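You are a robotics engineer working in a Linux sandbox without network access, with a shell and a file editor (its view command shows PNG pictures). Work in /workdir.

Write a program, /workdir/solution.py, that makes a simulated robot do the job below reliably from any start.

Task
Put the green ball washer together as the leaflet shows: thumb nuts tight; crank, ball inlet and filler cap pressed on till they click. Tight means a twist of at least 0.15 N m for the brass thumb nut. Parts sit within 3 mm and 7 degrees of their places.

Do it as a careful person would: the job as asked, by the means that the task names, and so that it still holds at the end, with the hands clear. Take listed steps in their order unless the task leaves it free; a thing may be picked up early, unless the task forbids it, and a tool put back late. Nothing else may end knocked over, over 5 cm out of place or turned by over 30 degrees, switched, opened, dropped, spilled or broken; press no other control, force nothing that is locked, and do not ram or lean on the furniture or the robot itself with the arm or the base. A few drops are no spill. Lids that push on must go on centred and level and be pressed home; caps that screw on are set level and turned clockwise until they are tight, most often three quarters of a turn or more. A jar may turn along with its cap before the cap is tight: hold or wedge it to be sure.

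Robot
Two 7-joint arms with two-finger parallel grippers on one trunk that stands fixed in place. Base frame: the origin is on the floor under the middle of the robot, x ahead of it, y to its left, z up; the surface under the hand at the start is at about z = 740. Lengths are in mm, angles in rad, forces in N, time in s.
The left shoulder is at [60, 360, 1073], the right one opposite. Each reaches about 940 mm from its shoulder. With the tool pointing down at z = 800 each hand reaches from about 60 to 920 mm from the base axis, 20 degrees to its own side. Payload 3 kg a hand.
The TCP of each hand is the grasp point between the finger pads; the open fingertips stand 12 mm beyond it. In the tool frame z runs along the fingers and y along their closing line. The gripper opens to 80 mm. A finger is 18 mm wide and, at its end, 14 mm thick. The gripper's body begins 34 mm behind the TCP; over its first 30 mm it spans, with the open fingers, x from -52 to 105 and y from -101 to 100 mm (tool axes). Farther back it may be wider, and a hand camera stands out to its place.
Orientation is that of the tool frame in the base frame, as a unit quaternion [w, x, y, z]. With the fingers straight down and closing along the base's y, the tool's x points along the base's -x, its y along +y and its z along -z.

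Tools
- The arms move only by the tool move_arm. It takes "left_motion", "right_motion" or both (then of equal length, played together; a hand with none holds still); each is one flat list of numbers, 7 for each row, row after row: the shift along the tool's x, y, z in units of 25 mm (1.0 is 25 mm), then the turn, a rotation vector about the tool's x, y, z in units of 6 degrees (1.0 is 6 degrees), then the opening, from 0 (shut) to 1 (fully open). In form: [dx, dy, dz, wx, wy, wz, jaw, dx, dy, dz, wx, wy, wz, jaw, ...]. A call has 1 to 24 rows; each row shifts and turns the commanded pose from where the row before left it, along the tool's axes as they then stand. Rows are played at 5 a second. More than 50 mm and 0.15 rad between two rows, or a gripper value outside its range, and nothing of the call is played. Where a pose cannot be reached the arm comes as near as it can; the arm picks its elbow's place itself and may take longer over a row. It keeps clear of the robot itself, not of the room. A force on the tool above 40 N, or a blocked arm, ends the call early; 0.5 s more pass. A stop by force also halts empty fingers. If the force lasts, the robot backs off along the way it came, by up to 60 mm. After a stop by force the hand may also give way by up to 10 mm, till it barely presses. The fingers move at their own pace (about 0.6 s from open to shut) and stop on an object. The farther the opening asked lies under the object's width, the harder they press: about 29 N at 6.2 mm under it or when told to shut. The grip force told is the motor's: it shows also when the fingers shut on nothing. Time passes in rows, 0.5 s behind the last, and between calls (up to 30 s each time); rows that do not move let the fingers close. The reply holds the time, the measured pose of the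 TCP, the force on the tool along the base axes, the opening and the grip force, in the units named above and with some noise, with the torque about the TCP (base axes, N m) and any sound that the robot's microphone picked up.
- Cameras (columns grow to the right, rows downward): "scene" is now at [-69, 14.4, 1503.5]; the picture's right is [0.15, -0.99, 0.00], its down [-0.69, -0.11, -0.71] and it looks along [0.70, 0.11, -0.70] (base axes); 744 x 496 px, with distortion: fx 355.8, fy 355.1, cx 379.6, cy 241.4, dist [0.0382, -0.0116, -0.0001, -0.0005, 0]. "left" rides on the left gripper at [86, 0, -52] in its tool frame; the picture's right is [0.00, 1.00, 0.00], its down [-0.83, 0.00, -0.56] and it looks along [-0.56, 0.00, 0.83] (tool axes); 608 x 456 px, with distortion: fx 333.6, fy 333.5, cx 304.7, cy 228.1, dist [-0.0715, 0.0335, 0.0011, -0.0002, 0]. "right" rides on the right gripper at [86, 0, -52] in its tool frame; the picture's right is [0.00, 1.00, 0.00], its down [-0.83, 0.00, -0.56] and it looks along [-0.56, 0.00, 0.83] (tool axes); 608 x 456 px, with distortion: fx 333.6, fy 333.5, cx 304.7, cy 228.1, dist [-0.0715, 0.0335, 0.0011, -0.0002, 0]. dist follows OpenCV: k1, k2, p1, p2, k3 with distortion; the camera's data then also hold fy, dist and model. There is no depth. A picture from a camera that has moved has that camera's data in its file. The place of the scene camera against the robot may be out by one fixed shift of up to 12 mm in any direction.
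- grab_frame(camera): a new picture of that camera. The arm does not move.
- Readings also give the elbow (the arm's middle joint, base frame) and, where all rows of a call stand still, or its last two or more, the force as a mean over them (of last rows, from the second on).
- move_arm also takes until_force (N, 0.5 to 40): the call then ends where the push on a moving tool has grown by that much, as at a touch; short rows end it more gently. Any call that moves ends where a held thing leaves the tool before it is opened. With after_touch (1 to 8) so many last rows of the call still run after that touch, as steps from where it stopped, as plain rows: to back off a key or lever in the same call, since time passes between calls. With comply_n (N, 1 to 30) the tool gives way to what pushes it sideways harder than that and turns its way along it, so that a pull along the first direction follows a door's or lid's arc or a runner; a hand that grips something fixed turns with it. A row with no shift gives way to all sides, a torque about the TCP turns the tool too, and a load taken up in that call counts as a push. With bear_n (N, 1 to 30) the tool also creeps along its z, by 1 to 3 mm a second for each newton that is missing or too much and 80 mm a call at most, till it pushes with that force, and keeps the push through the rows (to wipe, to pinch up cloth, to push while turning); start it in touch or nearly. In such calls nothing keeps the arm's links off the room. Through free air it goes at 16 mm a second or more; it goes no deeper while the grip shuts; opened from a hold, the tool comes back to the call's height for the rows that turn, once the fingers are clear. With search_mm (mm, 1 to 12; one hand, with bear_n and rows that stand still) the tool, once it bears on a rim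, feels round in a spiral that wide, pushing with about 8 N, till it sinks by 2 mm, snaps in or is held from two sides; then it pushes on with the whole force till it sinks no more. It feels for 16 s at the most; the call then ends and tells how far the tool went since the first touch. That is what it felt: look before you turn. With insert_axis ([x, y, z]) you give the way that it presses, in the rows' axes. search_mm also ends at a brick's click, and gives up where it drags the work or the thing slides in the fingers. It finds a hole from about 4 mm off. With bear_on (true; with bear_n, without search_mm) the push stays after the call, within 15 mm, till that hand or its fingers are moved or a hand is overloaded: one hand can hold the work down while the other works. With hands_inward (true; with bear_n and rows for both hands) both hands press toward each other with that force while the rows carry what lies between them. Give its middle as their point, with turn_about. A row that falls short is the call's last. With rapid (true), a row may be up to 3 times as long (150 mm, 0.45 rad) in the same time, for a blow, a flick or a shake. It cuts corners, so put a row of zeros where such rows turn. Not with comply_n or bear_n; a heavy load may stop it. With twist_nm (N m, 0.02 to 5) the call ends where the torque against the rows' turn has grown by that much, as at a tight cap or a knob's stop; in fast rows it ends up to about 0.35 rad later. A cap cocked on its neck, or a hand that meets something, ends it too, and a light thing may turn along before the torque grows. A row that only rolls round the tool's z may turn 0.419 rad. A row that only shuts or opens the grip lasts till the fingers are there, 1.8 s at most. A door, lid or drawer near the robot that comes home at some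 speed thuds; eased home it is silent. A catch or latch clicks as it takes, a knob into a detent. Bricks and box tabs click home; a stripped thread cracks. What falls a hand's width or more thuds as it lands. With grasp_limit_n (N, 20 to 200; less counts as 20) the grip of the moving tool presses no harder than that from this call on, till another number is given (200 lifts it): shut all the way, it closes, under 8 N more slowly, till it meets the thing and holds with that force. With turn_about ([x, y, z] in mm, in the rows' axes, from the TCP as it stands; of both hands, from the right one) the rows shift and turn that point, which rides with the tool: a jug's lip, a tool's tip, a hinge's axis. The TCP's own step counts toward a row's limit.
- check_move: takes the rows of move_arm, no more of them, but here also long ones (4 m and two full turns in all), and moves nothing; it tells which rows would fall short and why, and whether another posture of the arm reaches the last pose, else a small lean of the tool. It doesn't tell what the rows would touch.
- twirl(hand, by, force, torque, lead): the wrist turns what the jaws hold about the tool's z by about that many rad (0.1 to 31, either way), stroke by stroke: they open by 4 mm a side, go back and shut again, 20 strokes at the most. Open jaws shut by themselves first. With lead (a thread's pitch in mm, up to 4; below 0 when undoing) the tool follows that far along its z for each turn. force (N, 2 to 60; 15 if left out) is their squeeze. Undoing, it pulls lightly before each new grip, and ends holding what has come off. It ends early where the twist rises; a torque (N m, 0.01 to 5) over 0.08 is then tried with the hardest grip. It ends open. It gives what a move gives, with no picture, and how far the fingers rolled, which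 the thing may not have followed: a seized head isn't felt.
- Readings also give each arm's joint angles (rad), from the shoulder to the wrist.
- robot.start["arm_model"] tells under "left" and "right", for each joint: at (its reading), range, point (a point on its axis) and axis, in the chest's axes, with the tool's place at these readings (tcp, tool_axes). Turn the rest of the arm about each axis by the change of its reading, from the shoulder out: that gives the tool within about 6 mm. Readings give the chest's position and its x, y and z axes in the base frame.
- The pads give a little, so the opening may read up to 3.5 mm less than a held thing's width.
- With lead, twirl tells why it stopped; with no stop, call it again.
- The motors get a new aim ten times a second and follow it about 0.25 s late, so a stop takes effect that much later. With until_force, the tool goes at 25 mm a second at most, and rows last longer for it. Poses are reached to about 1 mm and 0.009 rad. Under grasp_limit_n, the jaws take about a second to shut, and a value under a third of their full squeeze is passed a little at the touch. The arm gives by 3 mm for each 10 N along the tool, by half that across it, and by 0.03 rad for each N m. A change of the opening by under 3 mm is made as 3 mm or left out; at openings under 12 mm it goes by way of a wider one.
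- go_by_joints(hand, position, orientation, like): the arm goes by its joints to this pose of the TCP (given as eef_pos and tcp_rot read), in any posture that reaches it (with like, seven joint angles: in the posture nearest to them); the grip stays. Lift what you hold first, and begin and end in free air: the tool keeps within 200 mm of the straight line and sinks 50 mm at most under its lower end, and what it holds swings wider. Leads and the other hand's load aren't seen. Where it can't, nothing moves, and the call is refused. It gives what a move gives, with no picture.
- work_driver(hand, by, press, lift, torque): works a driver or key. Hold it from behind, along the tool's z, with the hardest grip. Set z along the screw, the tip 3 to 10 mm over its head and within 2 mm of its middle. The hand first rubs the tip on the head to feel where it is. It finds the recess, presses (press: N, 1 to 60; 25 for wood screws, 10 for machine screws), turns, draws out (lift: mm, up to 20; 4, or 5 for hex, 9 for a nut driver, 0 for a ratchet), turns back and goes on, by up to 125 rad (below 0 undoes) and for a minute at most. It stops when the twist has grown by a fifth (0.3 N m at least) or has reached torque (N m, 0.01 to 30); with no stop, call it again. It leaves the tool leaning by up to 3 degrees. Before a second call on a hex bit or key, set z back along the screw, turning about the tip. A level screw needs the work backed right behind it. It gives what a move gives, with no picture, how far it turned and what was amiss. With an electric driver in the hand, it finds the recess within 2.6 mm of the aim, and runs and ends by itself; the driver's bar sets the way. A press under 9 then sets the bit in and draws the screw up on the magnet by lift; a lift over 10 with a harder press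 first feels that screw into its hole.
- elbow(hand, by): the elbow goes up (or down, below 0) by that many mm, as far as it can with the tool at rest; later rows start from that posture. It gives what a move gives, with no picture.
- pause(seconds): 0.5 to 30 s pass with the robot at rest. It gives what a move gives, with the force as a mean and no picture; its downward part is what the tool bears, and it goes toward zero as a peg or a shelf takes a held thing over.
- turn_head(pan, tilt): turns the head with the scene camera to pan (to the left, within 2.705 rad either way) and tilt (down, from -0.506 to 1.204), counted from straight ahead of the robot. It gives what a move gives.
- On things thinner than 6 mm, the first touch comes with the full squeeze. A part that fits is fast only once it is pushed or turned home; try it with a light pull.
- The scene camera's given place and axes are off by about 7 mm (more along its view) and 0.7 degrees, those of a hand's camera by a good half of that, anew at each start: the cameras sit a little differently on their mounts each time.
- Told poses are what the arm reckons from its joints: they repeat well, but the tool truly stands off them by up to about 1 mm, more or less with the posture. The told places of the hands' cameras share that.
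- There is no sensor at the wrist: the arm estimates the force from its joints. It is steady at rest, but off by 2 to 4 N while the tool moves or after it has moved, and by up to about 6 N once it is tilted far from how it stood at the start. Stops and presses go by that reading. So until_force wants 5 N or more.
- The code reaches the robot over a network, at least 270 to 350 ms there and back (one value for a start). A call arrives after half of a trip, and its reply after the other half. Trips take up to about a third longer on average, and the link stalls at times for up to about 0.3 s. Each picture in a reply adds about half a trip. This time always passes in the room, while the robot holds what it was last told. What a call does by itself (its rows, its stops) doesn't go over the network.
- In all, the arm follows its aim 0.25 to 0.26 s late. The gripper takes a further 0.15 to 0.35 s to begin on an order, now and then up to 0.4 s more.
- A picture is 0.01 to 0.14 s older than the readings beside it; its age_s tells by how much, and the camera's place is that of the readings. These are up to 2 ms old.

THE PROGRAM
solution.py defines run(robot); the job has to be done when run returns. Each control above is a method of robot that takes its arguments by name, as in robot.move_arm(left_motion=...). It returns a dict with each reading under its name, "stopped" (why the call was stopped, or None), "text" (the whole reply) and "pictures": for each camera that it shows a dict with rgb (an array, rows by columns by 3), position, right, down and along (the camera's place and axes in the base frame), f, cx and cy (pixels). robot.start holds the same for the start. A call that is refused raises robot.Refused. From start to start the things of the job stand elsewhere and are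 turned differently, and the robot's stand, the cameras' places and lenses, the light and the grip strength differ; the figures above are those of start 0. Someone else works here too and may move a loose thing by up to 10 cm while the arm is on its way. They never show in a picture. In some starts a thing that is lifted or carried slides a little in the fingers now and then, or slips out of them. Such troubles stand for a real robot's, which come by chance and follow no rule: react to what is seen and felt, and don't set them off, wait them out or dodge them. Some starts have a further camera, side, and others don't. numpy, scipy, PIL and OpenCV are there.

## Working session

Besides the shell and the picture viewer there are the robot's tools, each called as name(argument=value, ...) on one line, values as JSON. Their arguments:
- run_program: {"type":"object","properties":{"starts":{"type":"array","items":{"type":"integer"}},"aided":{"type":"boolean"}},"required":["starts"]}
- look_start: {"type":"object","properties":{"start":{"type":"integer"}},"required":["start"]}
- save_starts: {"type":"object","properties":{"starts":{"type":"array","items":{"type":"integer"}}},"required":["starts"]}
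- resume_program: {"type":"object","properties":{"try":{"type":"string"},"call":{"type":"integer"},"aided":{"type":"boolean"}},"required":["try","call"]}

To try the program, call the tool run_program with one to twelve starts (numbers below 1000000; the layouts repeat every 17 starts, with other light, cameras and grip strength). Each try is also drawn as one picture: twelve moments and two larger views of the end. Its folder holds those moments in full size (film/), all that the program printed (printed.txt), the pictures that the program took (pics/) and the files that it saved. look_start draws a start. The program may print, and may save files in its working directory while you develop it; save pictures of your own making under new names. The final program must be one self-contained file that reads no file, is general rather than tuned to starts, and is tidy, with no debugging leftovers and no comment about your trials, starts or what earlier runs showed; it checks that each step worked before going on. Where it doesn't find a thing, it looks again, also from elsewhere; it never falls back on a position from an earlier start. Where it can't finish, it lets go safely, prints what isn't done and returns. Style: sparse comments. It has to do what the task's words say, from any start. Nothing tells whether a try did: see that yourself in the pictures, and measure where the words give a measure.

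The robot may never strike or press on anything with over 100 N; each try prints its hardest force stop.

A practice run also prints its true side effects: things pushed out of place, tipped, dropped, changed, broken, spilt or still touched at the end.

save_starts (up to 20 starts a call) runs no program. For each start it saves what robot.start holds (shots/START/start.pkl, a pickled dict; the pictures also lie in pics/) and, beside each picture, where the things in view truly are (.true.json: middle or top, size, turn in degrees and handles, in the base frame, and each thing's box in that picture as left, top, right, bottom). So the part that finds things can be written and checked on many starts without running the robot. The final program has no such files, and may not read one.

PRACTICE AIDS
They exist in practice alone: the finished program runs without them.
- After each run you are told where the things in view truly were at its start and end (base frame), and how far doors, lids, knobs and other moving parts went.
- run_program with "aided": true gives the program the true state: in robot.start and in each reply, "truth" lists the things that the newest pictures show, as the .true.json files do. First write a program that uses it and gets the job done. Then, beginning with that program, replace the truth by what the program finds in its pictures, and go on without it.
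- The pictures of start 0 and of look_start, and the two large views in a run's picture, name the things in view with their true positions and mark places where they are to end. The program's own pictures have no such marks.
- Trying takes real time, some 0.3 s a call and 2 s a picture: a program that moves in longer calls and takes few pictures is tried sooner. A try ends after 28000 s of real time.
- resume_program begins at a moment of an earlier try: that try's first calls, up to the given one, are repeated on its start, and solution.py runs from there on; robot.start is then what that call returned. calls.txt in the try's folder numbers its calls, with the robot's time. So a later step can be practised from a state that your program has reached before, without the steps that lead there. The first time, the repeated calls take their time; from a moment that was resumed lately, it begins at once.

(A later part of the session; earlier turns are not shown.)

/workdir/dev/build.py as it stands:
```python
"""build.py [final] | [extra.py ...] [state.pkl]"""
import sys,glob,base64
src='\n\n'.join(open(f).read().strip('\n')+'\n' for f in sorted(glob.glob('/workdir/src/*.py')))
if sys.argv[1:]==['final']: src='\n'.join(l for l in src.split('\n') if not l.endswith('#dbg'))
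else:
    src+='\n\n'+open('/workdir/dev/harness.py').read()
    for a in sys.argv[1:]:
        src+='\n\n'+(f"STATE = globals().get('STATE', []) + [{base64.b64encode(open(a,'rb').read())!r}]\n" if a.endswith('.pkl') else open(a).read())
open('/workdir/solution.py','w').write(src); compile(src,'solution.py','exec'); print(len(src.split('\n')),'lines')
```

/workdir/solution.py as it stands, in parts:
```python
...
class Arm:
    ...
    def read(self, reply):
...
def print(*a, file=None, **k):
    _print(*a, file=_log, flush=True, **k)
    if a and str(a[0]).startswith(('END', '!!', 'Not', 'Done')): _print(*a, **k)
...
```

run_program(starts=[195,196,197,198,199,200,201,202,203,216,217,218], aided=false)

```text
start 195: the program ran to its end; ended at 1469 s after 633 calls; force stops 0; side effects: none; picture: runs/047_start195/film.png
truly, at the start (base frame, mm): blue brush pad middle [823.0, 194.0, 770.0], turned -88.0 degrees; white lower bearing middle [656.0, -65.0, 748.0], turned -60.0 degrees; black upper bearing middle [659.0, -242.0, 756.0], turned -85.0 degrees; blue brush pad middle [862.0, 250.0, 770.0], turned -86.0 degrees; white lower bearing middle [715.0, -166.0, 748.0], turned -103.0 degrees; black upper bearing middle [819.0, -300.0, 756.0], turned -112.0 degrees; cream brush roller middle [804.0, -168.0, 772.0], turned 13.0 degrees; green washer lid middle [662.0, 224.0, 752.0], turned -81.0 degrees; white flag sign middle [806.0, 405.0, 780.0], turned -89.0 degrees; red-handled crank middle [624.0, -140.0, 750.0], turned -15.0 degrees; brass thumb nut middle [562.0, -202.0, 746.0], turned -80.0 degrees; brass thumb nut middle [636.0, -308.0, 746.0], turned -112.0 degrees; brass thumb nut middle [549.0, -145.0, 746.0], turned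 -65.0 degrees; brass thumb nut middle [580.0, -281.0, 746.0], turned -119.0 degrees; yellow ball inlet middle [568.0, 401.0, 755.0], turned -112.0 degrees; blue filler cap middle [656.0, 367.0, 750.0], turned -83.0 degrees
truly, at the end (base frame, mm): cream brush roller middle [721.0, 37.0, 807.0], turned -179.0 degrees; green washer lid middle [721.0, 47.0, 852.0], turned -89.0 degrees; white flag sign middle [728.0, 46.0, 880.0], turned -89.0 degrees; red-handled crank middle [721.0, -49.0, 786.0], turned 75.0 degrees; brass thumb nut middle [647.0, -17.0, 851.0], turned -82.0 degrees; brass thumb nut middle [644.0, 108.0, 851.0], turned -83.0 degrees; brass thumb nut middle [797.0, -15.0, 851.0], turned -157.0 degrees; brass thumb nut middle [794.0, 111.0, 851.0], turned -92.0 degrees; yellow ball inlet middle [675.0, 46.0, 854.0], turned -141.0 degrees; blue filler cap middle [776.0, 48.0, 848.0], turned -111.0 degrees
Not fitted [] unsure []
TROUBLES ['the crank slipped out of the fingers', 'the thumb nut slipped out of the fingers', 'the thumb nut finds no thread, so it is upside down'] {'STOPOVER': 3, 'SEARCHED': 3, 'SLID': 8}
END calls 633 robot time 1469 real 1901 cpu 132

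start 196: the program ran to its end; ended at 1280 s after 570 calls; force stops 0; side effects: none; picture: runs/047_start196/film.png
truly, at the start (base frame, mm): blue brush pad middle [775.0, 277.0, 770.0], turned -115.0 degrees; white lower bearing middle [757.0, 32.0, 748.0], turned -125.0 degrees; black upper bearing middle [726.0, -139.0, 756.0], turned -76.0 degrees; blue brush pad middle [806.0, 361.0, 770.0], turned -91.0 degrees; white lower bearing middle [743.0, -32.0, 748.0], turned -123.0 degrees; black upper bearing middle [592.0, -172.0, 756.0], turned -58.0 degrees; cream brush roller middle [859.0, -30.0, 772.0], turned -7.0 degrees; green washer lid middle [625.0, 342.0, 752.0], turned -94.0 degrees; white flag sign middle [827.0, 498.0, 780.0], turned -86.0 degrees; red-handled crank middle [622.0, 1.0, 750.0], turned -4.0 degrees; brass thumb nut middle [567.0, -88.0, 746.0], turned -91.0 degrees; brass thumb nut middle [632.0, -218.0, 746.0], turned -57.0 degrees; brass thumb nut middle [669.0, -89.0, 746.0], turned -88.0 degrees; brass thumb nut middle [592.0, -126.0, 746.0], turned -87.0 degrees; yellow ball inlet middle [629.0, 489.0, 755.0], turned -100.0 degrees; blue filler cap middle [730.0, 455.0, 750.0], turned -82.0 degrees
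truly, at the end (base frame, mm): cream brush roller middle [719.0, 140.0, 807.0], turned -180.0 degrees; green washer lid middle [720.0, 150.0, 852.0], turned -89.0 degrees; white flag sign middle [725.0, 149.0, 880.0], turned -89.0 degrees; red-handled crank middle [720.0, 55.0, 786.0], turned 19.0 degrees; brass thumb nut middle [644.0, 213.0, 851.0], turned -77.0 degrees; brass thumb nut middle [795.0, 88.0, 851.0], turned -55.0 degrees; brass thumb nut middle [794.0, 214.0, 851.0], turned -97.0 degrees; brass thumb nut middle [645.0, 87.0, 851.0], turned -66.0 degrees; yellow ball inlet middle [673.0, 149.0, 854.0], turned -130.0 degrees; blue filler cap middle [775.0, 150.0, 848.0], turned -112.0 degrees
Not fitted [] unsure []
TROUBLES [] {'STOPOVER': 2, 'SEARCHED': 8, 'SLID': 7, 'LOST': 1}
END calls 570 robot time 1280 real 1758 cpu 63

start 197: the program ran to its end; ended at 1154 s after 488 calls; force stops 0; side effects: none; picture: runs/047_start197/film.png
truly, at the start (base frame, mm): blue brush pad middle [869.0, 178.0, 770.0], turned -109.0 degrees; white lower bearing middle [713.0, -72.0, 748.0], turned -99.0 degrees; black upper bearing middle [717.0, -235.0, 756.0], turned -98.0 degrees; blue brush pad middle [797.0, 330.0, 770.0], turned -70.0 degrees; white lower bearing middle [722.0, -184.0, 748.0], turned -118.0 degrees; black upper bearing middle [805.0, -315.0, 756.0], turned -92.0 degrees; cream brush roller middle [823.0, -200.0, 772.0], turned -35.0 degrees; green washer lid middle [624.0, 246.0, 752.0], turned -89.0 degrees; white flag sign middle [801.0, 419.0, 780.0], turned -65.0 degrees; red-handled crank middle [635.0, -118.0, 750.0], turned -13.0 degrees; brass thumb nut middle [533.0, -165.0, 746.0], turned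 -80.0 degrees; brass thumb nut middle [601.0, -292.0, 746.0], turned -76.0 degrees; brass thumb nut middle [667.0, -224.0, 746.0], turned -68.0 degrees; brass thumb nut middle [581.0, -226.0, 746.0], turned -72.0 degrees; yellow ball inlet middle [629.0, 391.0, 755.0], turned -69.0 degrees; blue filler cap middle [711.0, 358.0, 750.0], turned -79.0 degrees
truly, at the end (base frame, mm): blue brush pad middle [645.0, 51.0, 809.0], turned 89.0 degrees; cream brush roller middle [720.0, 39.0, 807.0], turned 179.0 degrees; green washer lid middle [720.0, 50.0, 852.0], turned -91.0 degrees; white flag sign middle [725.0, 50.0, 880.0], turned -91.0 degrees; red-handled crank middle [718.0, -46.0, 786.0], turned 173.0 degrees; brass thumb nut middle [796.0, 112.0, 851.0], turned -50.0 degrees; brass thumb nut middle [794.0, -14.0, 851.0], turned -53.0 degrees; brass thumb nut middle [646.0, 114.0, 851.0], turned -53.0 degrees; brass thumb nut middle [644.0, -12.0, 851.0], turned -73.0 degrees; yellow ball inlet middle [673.0, 51.0, 854.0], turned -100.0 degrees; blue filler cap middle [775.0, 49.0, 848.0], turned -110.0 degrees
Not fitted [] unsure []
TROUBLES [] {'STOPOVER': 1, 'SEARCHED': 1, 'SLID': 1}
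END calls 488 robot time 1154 real 1551 cpu 58

start 198: the program ran to its end; ended at 1610 s after 610 calls; force stops 0; side effects: none; picture: runs/047_start198/film.png
truly, at the start (base frame, mm): blue brush pad middle [824.0, 177.0, 770.0], turned -86.0 degrees; white lower bearing middle [824.0, -56.0, 748.0], turned -93.0 degrees; black upper bearing middle [660.0, -244.0, 756.0], turned -84.0 degrees; blue brush pad middle [874.0, 286.0, 770.0], turned -56.0 degrees; white lower bearing middle [644.0, -170.0, 748.0], turned -111.0 degrees; black upper bearing middle [778.0, -286.0, 756.0], turned -108.0 degrees; cream brush roller middle [815.0, -178.0, 772.0], turned -14.0 degrees; green washer lid middle [687.0, 215.0, 752.0], turned -88.0 degrees; white flag sign middle [825.0, 410.0, 780.0], turned -120.0 degrees; red-handled crank middle [638.0, -102.0, 750.0], turned -30.0 degrees; brass thumb nut middle [538.0, -83.0, 746.0], turned -89.0 degrees; brass thumb nut middle [595.0, -204.0, 746.0], turned -55.0 degrees; brass thumb nut middle [535.0, -148.0, 746.0], turned -86.0 degrees; brass thumb nut middle [636.0, -286.0, 746.0], turned -63.0 degrees; yellow ball inlet middle [573.0, 400.0, 755.0], turned -105.0 degrees; blue filler cap middle [648.0, 406.0, 750.0], turned -100.0 degrees
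truly, at the end (base frame, mm): cream brush roller middle [719.0, 38.0, 807.0], turned -180.0 degrees; green washer lid middle [719.0, 48.0, 852.0], turned -90.0 degrees; white flag sign middle [724.0, 48.0, 880.0], turned -90.0 degrees; red-handled crank middle [719.0, -47.0, 786.0], turned 7.0 degrees; brass thumb nut middle [644.0, -15.0, 851.0], turned -98.0 degrees; brass thumb nut middle [793.0, 112.0, 851.0], turned -51.0 degrees; brass thumb nut middle [643.0, 111.0, 851.0], turned -83.0 degrees; brass thumb nut middle [794.0, -14.0, 851.0], turned -49.0 degrees; yellow ball inlet middle [672.0, 47.0, 854.0], turned -134.0 degrees; blue filler cap middle [774.0, 48.0, 848.0], turned 100.0 degrees
Not fitted [] unsure []
TROUBLES ['there is no room to take the brush pad', 'the filler cap slipped out of the fingers'] {'STOPOVER': 9, 'SEARCHED': 3, 'SLID': 1, 'LOST': 2}
END calls 610 robot time 1610 real 2018 cpu 233

start 199: the program ran to its end; ended at 1458 s after 585 calls; force stops 0; side effects: none; picture: runs/047_start199/film.png
truly, at the start (base frame, mm): blue brush pad middle [888.0, 253.0, 770.0], turned -80.0 degrees; white lower bearing middle [857.0, 32.0, 748.0], turned -115.0 degrees; black upper bearing middle [715.0, -134.0, 756.0], turned -70.0 degrees; blue brush pad middle [829.0, 382.0, 770.0], turned -118.0 degrees; white lower bearing middle [760.0, 20.0, 748.0], turned -72.0 degrees; black upper bearing middle [684.0, -182.0, 756.0], turned -87.0 degrees; cream brush roller middle [822.0, -113.0, 772.0], turned -25.0 degrees; green washer lid middle [681.0, 335.0, 752.0], turned -91.0 degrees; white flag sign middle [799.0, 516.0, 780.0], turned -111.0 degrees; red-handled crank middle [598.0, -11.0, 750.0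], turned -31.0 degrees; brass thumb nut middle [587.0, -116.0, 746.0], turned -70.0 degrees; brass thumb nut middle [664.0, -235.0, 746.0], turned -112.0 degrees; brass thumb nut middle [650.0, -110.0, 746.0], turned -97.0 degrees; brass thumb nut middle [609.0, -177.0, 746.0], turned -110.0 degrees; yellow ball inlet middle [588.0, 467.0, 755.0], turned -94.0 degrees; blue filler cap middle [662.0, 449.0, 750.0], turned -109.0 degrees
truly, at the end (base frame, mm): cream brush roller middle [719.0, 148.0, 807.0], turned -179.0 degrees; green washer lid middle [721.0, 159.0, 852.0], turned -89.0 degrees; white flag sign middle [726.0, 159.0, 880.0], turned -89.0 degrees; red-handled crank middle [720.0, 63.0, 786.0], turned 154.0 degrees; brass thumb nut middle [644.0, 221.0, 851.0], turned -67.0 degrees; brass thumb nut middle [796.0, 96.0, 851.0], turned -96.0 degrees; brass thumb nut middle [794.0, 222.0, 851.0], turned -79.0 degrees; brass thumb nut middle [646.0, 95.0, 851.0], turned -112.0 degrees; yellow ball inlet middle [674.0, 158.0, 854.0], turned -123.0 degrees; blue filler cap middle [776.0, 159.0, 848.0], turned -139.0 degrees
Not fitted [] unsure []
TROUBLES ['the upper bearing slipped out of the fingers'] {'STOPOVER': 5, 'SHOVE': 2, 'SEARCHED': 6}
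END calls 585 robot time 1458 real 1944 cpu 104

start 200: the program ran to its end; ended at 1200 s after 502 calls; force stops 0; side effects: none; picture: runs/047_start200/film.png
truly, at the start (base frame, mm): blue brush pad middle [882.0, 211.0, 770.0], turned -99.0 degrees; white lower bearing middle [704.0, -115.0, 748.0], turned -87.0 degrees; black upper bearing middle [709.0, -207.0, 756.0], turned -114.0 degrees; blue brush pad middle [792.0, 210.0, 770.0], turned -117.0 degrees; white lower bearing middle [713.0, -146.0, 748.0], turned -91.0 degrees; black upper bearing middle [696.0, -336.0, 756.0], turned -64.0 degrees; cream brush roller middle [823.0, -164.0, 772.0], turned 20.0 degrees; green washer lid middle [660.0, 219.0, 752.0], turned -85.0 degrees; white flag sign middle [795.0, 432.0, 780.0], turned -94.0 degrees; red-handled crank middle [629.0, -111.0, 750.0], turned 3.0 degrees; brass thumb nut middle [528.0, -158.0, 746.0], turned -87.0 degrees; brass thumb nut middle [568.0, -287.0, 746.0], turned -119.0 degrees; brass thumb nut middle [579.0, -191.0, 746.0], turned -77.0 degrees; brass thumb nut middle [639.0, -274.0, 746.0], turned -90.0 degrees; yellow ball inlet middle [721.0, 446.0, 755.0], turned -87.0 degrees; blue filler cap middle [809.0, 326.0, 750.0], turned -116.0 degrees
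truly, at the end (base frame, mm): cream brush roller middle [719.0, 39.0, 807.0], turned 179.0 degrees; green washer lid middle [719.0, 48.0, 852.0], turned -91.0 degrees; white flag sign middle [725.0, 48.0, 880.0], turned -91.0 degrees; red-handled crank middle [717.0, -46.0, 786.0], turned 173.0 degrees; brass thumb nut middle [644.0, 112.0, 851.0], turned -92.0 degrees; brass thumb nut middle [794.0, 111.0, 851.0], turned -105.0 degrees; brass thumb nut middle [643.0, -14.0, 851.0], turned -82.0 degrees; brass thumb nut middle [793.0, -15.0, 851.0], turned -95.0 degrees; yellow ball inlet middle [672.0, 49.0, 854.0], turned -118.0 degrees; blue filler cap middle [774.0, 48.0, 848.0], turned -132.0 degrees
Not fitted [] unsure []
TROUBLES [] {'STOPOVER': 1, 'SLID': 1}
END calls 502 robot time 1200 real 1585 cpu 62

start 201: the program ran to its end; ended at 1123 s after 495 calls; force stops 0; side effects: none; picture: runs/047_start201/film.png
truly, at the start (base frame, mm): blue brush pad middle [839.0, 268.0, 770.0], turned -106.0 degrees; white lower bearing middle [805.0, 45.0, 748.0], turned -58.0 degrees; black upper bearing middle [657.0, -136.0, 756.0], turned -115.0 degrees; blue brush pad middle [844.0, 435.0, 770.0], turned -107.0 degrees; white lower bearing middle [720.0, -83.0, 748.0], turned -102.0 degrees; black upper bearing middle [712.0, -158.0, 756.0], turned -89.0 degrees; cream brush roller middle [789.0, -107.0, 772.0], turned -4.0 degrees; green washer lid middle [698.0, 336.0, 752.0], turned -93.0 degrees; white flag sign middle [766.0, 505.0, 780.0], turned -105.0 degrees; red-handled crank middle [586.0, -46.0, 750.0], turned 1.0 degrees; brass thumb nut middle [657.0, -7.0, 746.0], turned -85.0 degrees; brass thumb nut middle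 [580.0, -118.0, 746.0], turned -69.0 degrees; brass thumb nut middle [662.0, -54.0, 746.0], turned -69.0 degrees; brass thumb nut middle [564.0, -182.0, 746.0], turned -61.0 degrees; yellow ball inlet middle [627.0, 514.0, 755.0], turned -71.0 degrees; blue filler cap middle [703.0, 455.0, 750.0], turned -89.0 degrees
truly, at the end (base frame, mm): cream brush roller middle [719.0, 146.0, 807.0], turned -178.0 degrees; green washer lid middle [719.0, 157.0, 852.0], turned -88.0 degrees; white flag sign middle [725.0, 158.0, 880.0], turned -88.0 degrees; red-handled crank middle [722.0, 61.0, 786.0], turned 11.0 degrees; brass thumb nut middle [796.0, 96.0, 851.0], turned -54.0 degrees; brass thumb nut middle [641.0, 217.0, 851.0], turned -55.0 degrees; brass thumb nut middle [791.0, 222.0, 851.0], turned -66.0 degrees; brass thumb nut middle [646.0, 91.0, 851.0], turned -71.0 degrees; yellow ball inlet middle [672.0, 155.0, 854.0], turned -98.0 degrees; blue filler cap middle [774.0, 159.0, 848.0], turned -88.0 degrees; wooden sign holder middle [766.0, 505.0, 750.0], turned -105.0 degrees
Not fitted [] unsure []
TROUBLES [] {'STOPOVER': 1, 'SEARCHED': 6, 'SLID': 3, 'LOST': 1}
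END calls 495 robot time 1123 real 1538 cpu 54

start 202: the program ran to its end; ended at 1285 s after 567 calls; force stops 0; side effects: none; picture: runs/047_start202/film.png
truly, at the start (base frame, mm): blue brush pad middle [827.0, 184.0, 770.0], turned -62.0 degrees; white lower bearing middle [768.0, -56.0, 748.0], turned -104.0 degrees; black upper bearing middle [696.0, -224.0, 756.0], turned -88.0 degrees; blue brush pad middle [829.0, 299.0, 770.0], turned -99.0 degrees; white lower bearing middle [703.0, -112.0, 748.0], turned -80.0 degrees; black upper bearing middle [702.0, -279.0, 756.0], turned -95.0 degrees; cream brush roller middle [820.0, -184.0, 772.0], turned 9.0 degrees; green washer lid middle [675.0, 233.0, 752.0], turned -85.0 degrees; white flag sign middle [776.0, 416.0, 780.0], turned -81.0 degrees; red-handled crank middle [586.0, -125.0, 750.0], turned -31.0 degrees; brass thumb nut middle [593.0, -197.0, 746.0], turned -107.0 degrees; brass thumb nut middle [653.0, -323.0, 746.0], turned -124.0 degrees; brass thumb nut middle [673.0, -170.0, 746.0], turned -82.0 degrees; brass thumb nut middle [543.0, -277.0, 746.0], turned -78.0 degrees; yellow ball inlet middle [609.0, 376.0, 755.0], turned -51.0 degrees; blue filler cap middle [697.0, 385.0, 750.0], turned -57.0 degrees
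truly, at the end (base frame, mm): blue brush pad middle [645.0, 50.0, 809.0], turned 89.0 degrees; cream brush roller middle [720.0, 39.0, 807.0], turned 179.0 degrees; green washer lid middle [721.0, 49.0, 852.0], turned -91.0 degrees; white flag sign middle [727.0, 49.0, 880.0], turned -91.0 degrees; red-handled crank middle [719.0, -46.0, 786.0], turned 48.0 degrees; brass thumb nut middle [644.0, -13.0, 851.0], turned -98.0 degrees; brass thumb nut middle [794.0, -15.0, 851.0], turned -100.0 degrees; brass thumb nut middle [646.0, 113.0, 851.0], turned -72.0 degrees; brass thumb nut middle [796.0, 111.0, 851.0], turned -51.0 degrees; yellow ball inlet middle [674.0, 49.0, 854.0], turned -81.0 degrees; blue filler cap middle [776.0, 48.0, 848.0], turned -88.0 degrees; wooden sign holder middle [776.0, 416.0, 750.0], turned -81.0 degrees
Not fitted [] unsure []
TROUBLES [] {'STOPOVER': 1, 'SEARCHED': 5, 'SLID': 2}
END calls 567 robot time 1285 real 1766 cpu 63

start 203: the program ran to its end; ended at 1186 s after 497 calls; force stops 1, the hardest at 43 N; side effects: none; picture: runs/047_start203/film.png
truly, at the start (base frame, mm): blue brush pad middle [883.0, 207.0, 770.0], turned -96.0 degrees; white lower bearing middle [581.0, -15.0, 748.0], turned -92.0 degrees; black upper bearing middle [788.0, -134.0, 756.0], turned -67.0 degrees; blue brush pad middle [856.0, 281.0, 770.0], turned -111.0 degrees; white lower bearing middle [727.0, -140.0, 748.0], turned -69.0 degrees; black upper bearing middle [701.0, -281.0, 756.0], turned -59.0 degrees; cream brush roller middle [806.0, -245.0, 772.0], turned -18.0 degrees; green washer lid middle [698.0, 224.0, 752.0], turned -84.0 degrees; white flag sign middle [791.0, 390.0, 780.0], turned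 -59.0 degrees; red-handled crank middle [581.0, -86.0, 750.0], turned -24.0 degrees; brass thumb nut middle [652.0, -92.0, 746.0], turned -75.0 degrees; brass thumb nut middle [547.0, -173.0, 746.0], turned -84.0 degrees; brass thumb nut middle [602.0, -196.0, 746.0], turned -57.0 degrees; brass thumb nut middle [598.0, -286.0, 746.0], turned -57.0 degrees; yellow ball inlet middle [581.0, 404.0, 755.0], turned -92.0 degrees; blue filler cap middle [717.0, 429.0, 750.0], turned -91.0 degrees
truly, at the end (base frame, mm): blue brush pad middle [643.0, 49.0, 809.0], turned 91.0 degrees; cream brush roller middle [719.0, 40.0, 807.0], turned -179.0 degrees; green washer lid middle [719.0, 51.0, 852.0], turned -89.0 degrees; white flag sign middle [726.0, 51.0, 880.0], turned -89.0 degrees; red-handled crank middle [720.0, -45.0, 786.0], turned 23.0 degrees; brass thumb nut middle [792.0, 115.0, 851.0], turned -146.0 degrees; brass thumb nut middle [642.0, 112.0, 851.0], turned -86.0 degrees; brass thumb nut middle [645.0, -14.0, 851.0], turned -57.0 degrees; brass thumb nut middle [795.0, -11.0, 851.0], turned 75.0 degrees; yellow ball inlet middle [672.0, 50.0, 854.0], turned -122.0 degrees; blue filler cap middle [774.0, 52.0, 848.0], turned -135.0 degrees
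Not fitted [] unsure []
TROUBLES [] {'SEARCHED': 9, 'SLID': 1}
END calls 497 robot time 1186 real 1614 cpu 50

start 216: the program ran to its end; ended at 1337 s after 548 calls; force stops 0; side effects: none; picture: runs/047_start216/film.png
truly, at the start (base frame, mm): blue brush pad middle [888.0, 253.0, 770.0], turned -80.0 degrees; white lower bearing middle [857.0, 32.0, 748.0], turned -115.0 degrees; black upper bearing middle [715.0, -134.0, 756.0], turned -70.0 degrees; blue brush pad middle [829.0, 382.0, 770.0], turned -118.0 degrees; white lower bearing middle [760.0, 20.0, 748.0], turned -72.0 degrees; black upper bearing middle [684.0, -182.0, 756.0], turned -87.0 degrees; cream brush roller middle [822.0, -113.0, 772.0], turned -25.0 degrees; green washer lid middle [681.0, 335.0, 752.0], turned -91.0 degrees; white flag sign middle [799.0, 516.0, 780.0], turned -111.0 degrees; red-handled crank middle [598.0, -11.0, 750.0], turned -31.0 degrees; brass thumb nut middle [587.0, -116.0, 746.0], turned -70.0 degrees; brass thumb nut middle [664.0, -235.0, 746.0], turned -112.0 degrees; brass thumb nut middle [650.0, -110.0, 746.0], turned -97.0 degrees; brass thumb nut middle [609.0, -177.0, 746.0], turned -110.0 degrees; yellow ball inlet middle [588.0, 467.0, 755.0], turned -94.0 degrees; blue filler cap middle [662.0, 449.0, 750.0], turned -109.0 degrees
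truly, at the end (base frame, mm): cream brush roller middle [716.0, 142.0, 807.0], turned 179.0 degrees; green washer lid middle [717.0, 153.0, 852.0], turned -91.0 degrees; white flag sign middle [722.0, 153.0, 880.0], turned -91.0 degrees; red-handled crank middle [715.0, 57.0, 786.0], turned 167.0 degrees; brass thumb nut middle [642.0, 217.0, 851.0], turned -57.0 degrees; brass thumb nut middle [790.0, 90.0, 851.0], turned -99.0 degrees; brass thumb nut middle [792.0, 216.0, 851.0], turned -84.0 degrees; brass thumb nut middle [640.0, 91.0, 851.0], turned -118.0 degrees; yellow ball inlet middle [670.0, 154.0, 854.0], turned -124.0 degrees; blue filler cap middle [772.0, 153.0, 848.0], turned -139.0 degrees
Not fitted [] unsure []
TROUBLES [] {'STOPOVER': 3, 'SHOVE': 2, 'SEARCHED': 8, 'SLID': 1}
END calls 548 robot time 1337 real 1795 cpu 70

start 217: the program ran to its end; ended at 1248 s after 535 calls; force stops 0; side effects: none; picture: runs/047_start217/film.png
truly, at the start (base frame, mm): blue brush pad middle [882.0, 211.0, 770.0], turned -99.0 degrees; white lower bearing middle [704.0, -115.0, 748.0], turned -87.0 degrees; black upper bearing middle [709.0, -207.0, 756.0], turned -114.0 degrees; blue brush pad middle [792.0, 210.0, 770.0], turned -117.0 degrees; white lower bearing middle [713.0, -146.0, 748.0], turned -91.0 degrees; black upper bearing middle [696.0, -336.0, 756.0], turned -64.0 degrees; cream brush roller middle [823.0, -164.0, 772.0], turned 20.0 degrees; green washer lid middle [660.0, 219.0, 752.0], turned -85.0 degrees; white flag sign middle [795.0, 432.0, 780.0], turned -94.0 degrees; red-handled crank middle [629.0, -111.0, 750.0], turned 3.0 degrees; brass thumb nut middle [528.0, -158.0, 746.0], turned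 -87.0 degrees; brass thumb nut middle [568.0, -287.0, 746.0], turned -119.0 degrees; brass thumb nut middle [579.0, -191.0, 746.0], turned -77.0 degrees; brass thumb nut middle [639.0, -274.0, 746.0], turned -90.0 degrees; yellow ball inlet middle [721.0, 446.0, 755.0], turned -87.0 degrees; blue filler cap middle [809.0, 326.0, 750.0], turned -116.0 degrees
truly, at the end (base frame, mm): cream brush roller middle [719.0, 38.0, 807.0], turned 179.0 degrees; green washer lid middle [720.0, 48.0, 852.0], turned -91.0 degrees; white flag sign middle [725.0, 47.0, 880.0], turned -90.0 degrees; red-handled crank middle [718.0, -47.0, 786.0], turned 8.0 degrees; brass thumb nut middle [645.0, 112.0, 851.0], turned -91.0 degrees; brass thumb nut middle [795.0, 111.0, 851.0], turned -103.0 degrees; brass thumb nut middle [644.0, -14.0, 851.0], turned -85.0 degrees; brass thumb nut middle [794.0, -15.0, 851.0], turned -98.0 degrees; yellow ball inlet middle [673.0, 48.0, 854.0], turned -118.0 degrees; blue filler cap middle [775.0, 47.0, 848.0], turned -132.0 degrees
Not fitted [] unsure []
TROUBLES [] {'STOPOVER': 1, 'SEARCHED': 6, 'SLID': 2}
END calls 535 robot time 1248 real 1698 cpu 64

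start 218: the program ran to its end; ended at 1165 s after 475 calls; force stops 0; side effects: none; picture: runs/047_start218/film.png
truly, at the start (base frame, mm): blue brush pad middle [839.0, 268.0, 770.0], turned -106.0 degrees; white lower bearing middle [805.0, 45.0, 748.0], turned -58.0 degrees; black upper bearing middle [657.0, -136.0, 756.0], turned -115.0 degrees; blue brush pad middle [844.0, 435.0, 770.0], turned -107.0 degrees; white lower bearing middle [720.0, -83.0, 748.0], turned -102.0 degrees; black upper bearing middle [712.0, -158.0, 756.0], turned -89.0 degrees; cream brush roller middle [789.0, -107.0, 772.0], turned -4.0 degrees; green washer lid middle [698.0, 336.0, 752.0], turned -93.0 degrees; white flag sign middle [766.0, 505.0, 780.0], turned -105.0 degrees; red-handled crank middle [586.0, -46.0, 750.0], turned 1.0 degrees; brass thumb nut middle [657.0, -7.0, 746.0], turned -85.0 degrees; brass thumb nut middle [580.0, -118.0, 746.0], turned -69.0 degrees; brass thumb nut middle [662.0, -54.0, 746.0], turned -69.0 degrees; brass thumb nut middle [564.0, -182.0, 746.0], turned -61.0 degrees; yellow ball inlet middle [627.0, 514.0, 755.0], turned -71.0 degrees; blue filler cap middle [703.0, 455.0, 750.0], turned -89.0 degrees
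truly, at the end (base frame, mm): blue brush pad middle [642.0, 151.0, 809.0], turned 90.0 degrees; white lower bearing middle [719.0, 203.0, 800.0], turned 90.0 degrees; black upper bearing middle [718.0, 98.0, 824.0], turned -90.0 degrees; blue brush pad middle [794.0, 151.0, 809.0], turned -90.0 degrees; black upper bearing middle [719.0, 203.0, 824.0], turned -90.0 degrees; cream brush roller middle [719.0, 141.0, 807.0], turned 180.0 degrees; green washer lid middle [719.0, 151.0, 852.0], turned -90.0 degrees; white flag sign middle [724.0, 151.0, 880.0], turned -90.0 degrees; red-handled crank middle [719.0, 55.0, 786.0], turned 20.0 degrees; brass thumb nut middle [793.0, 88.0, 851.0], turned -163.0 degrees; brass thumb nut middle [643.0, 214.0, 851.0], turned -56.0 degrees; brass thumb nut middle [793.0, 214.0, 851.0], turned -70.0 degrees; brass thumb nut middle [643.0, 88.0, 851.0], turned -73.0 degrees; yellow ball inlet middle [672.0, 151.0, 854.0], turned -101.0 degrees; blue filler cap middle [774.0, 151.0, 848.0], turned -89.0 degrees; wooden sign holder middle [766.0, 505.0, 750.0], turned -105.0 degrees
Not fitted [] unsure []
TROUBLES [] {'STOPOVER': 1, 'SEARCHED': 7, 'SLID': 2, 'LOST': 1}
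END calls 475 robot time 1165 real 1564 cpu 55
```

```bash
cd /workdir && python3 dev/build.py final && grep -n "dbg\|traceback" solution.py; wc -l solution.py; python3 -c "import ast;ast.parse(open('solution.py').read());print('ok')"; grep -n "open(\|np.load\|pickle\|imwrite" solution.py | head
```

```text
2401 lines
2400 solution.py
ok
```

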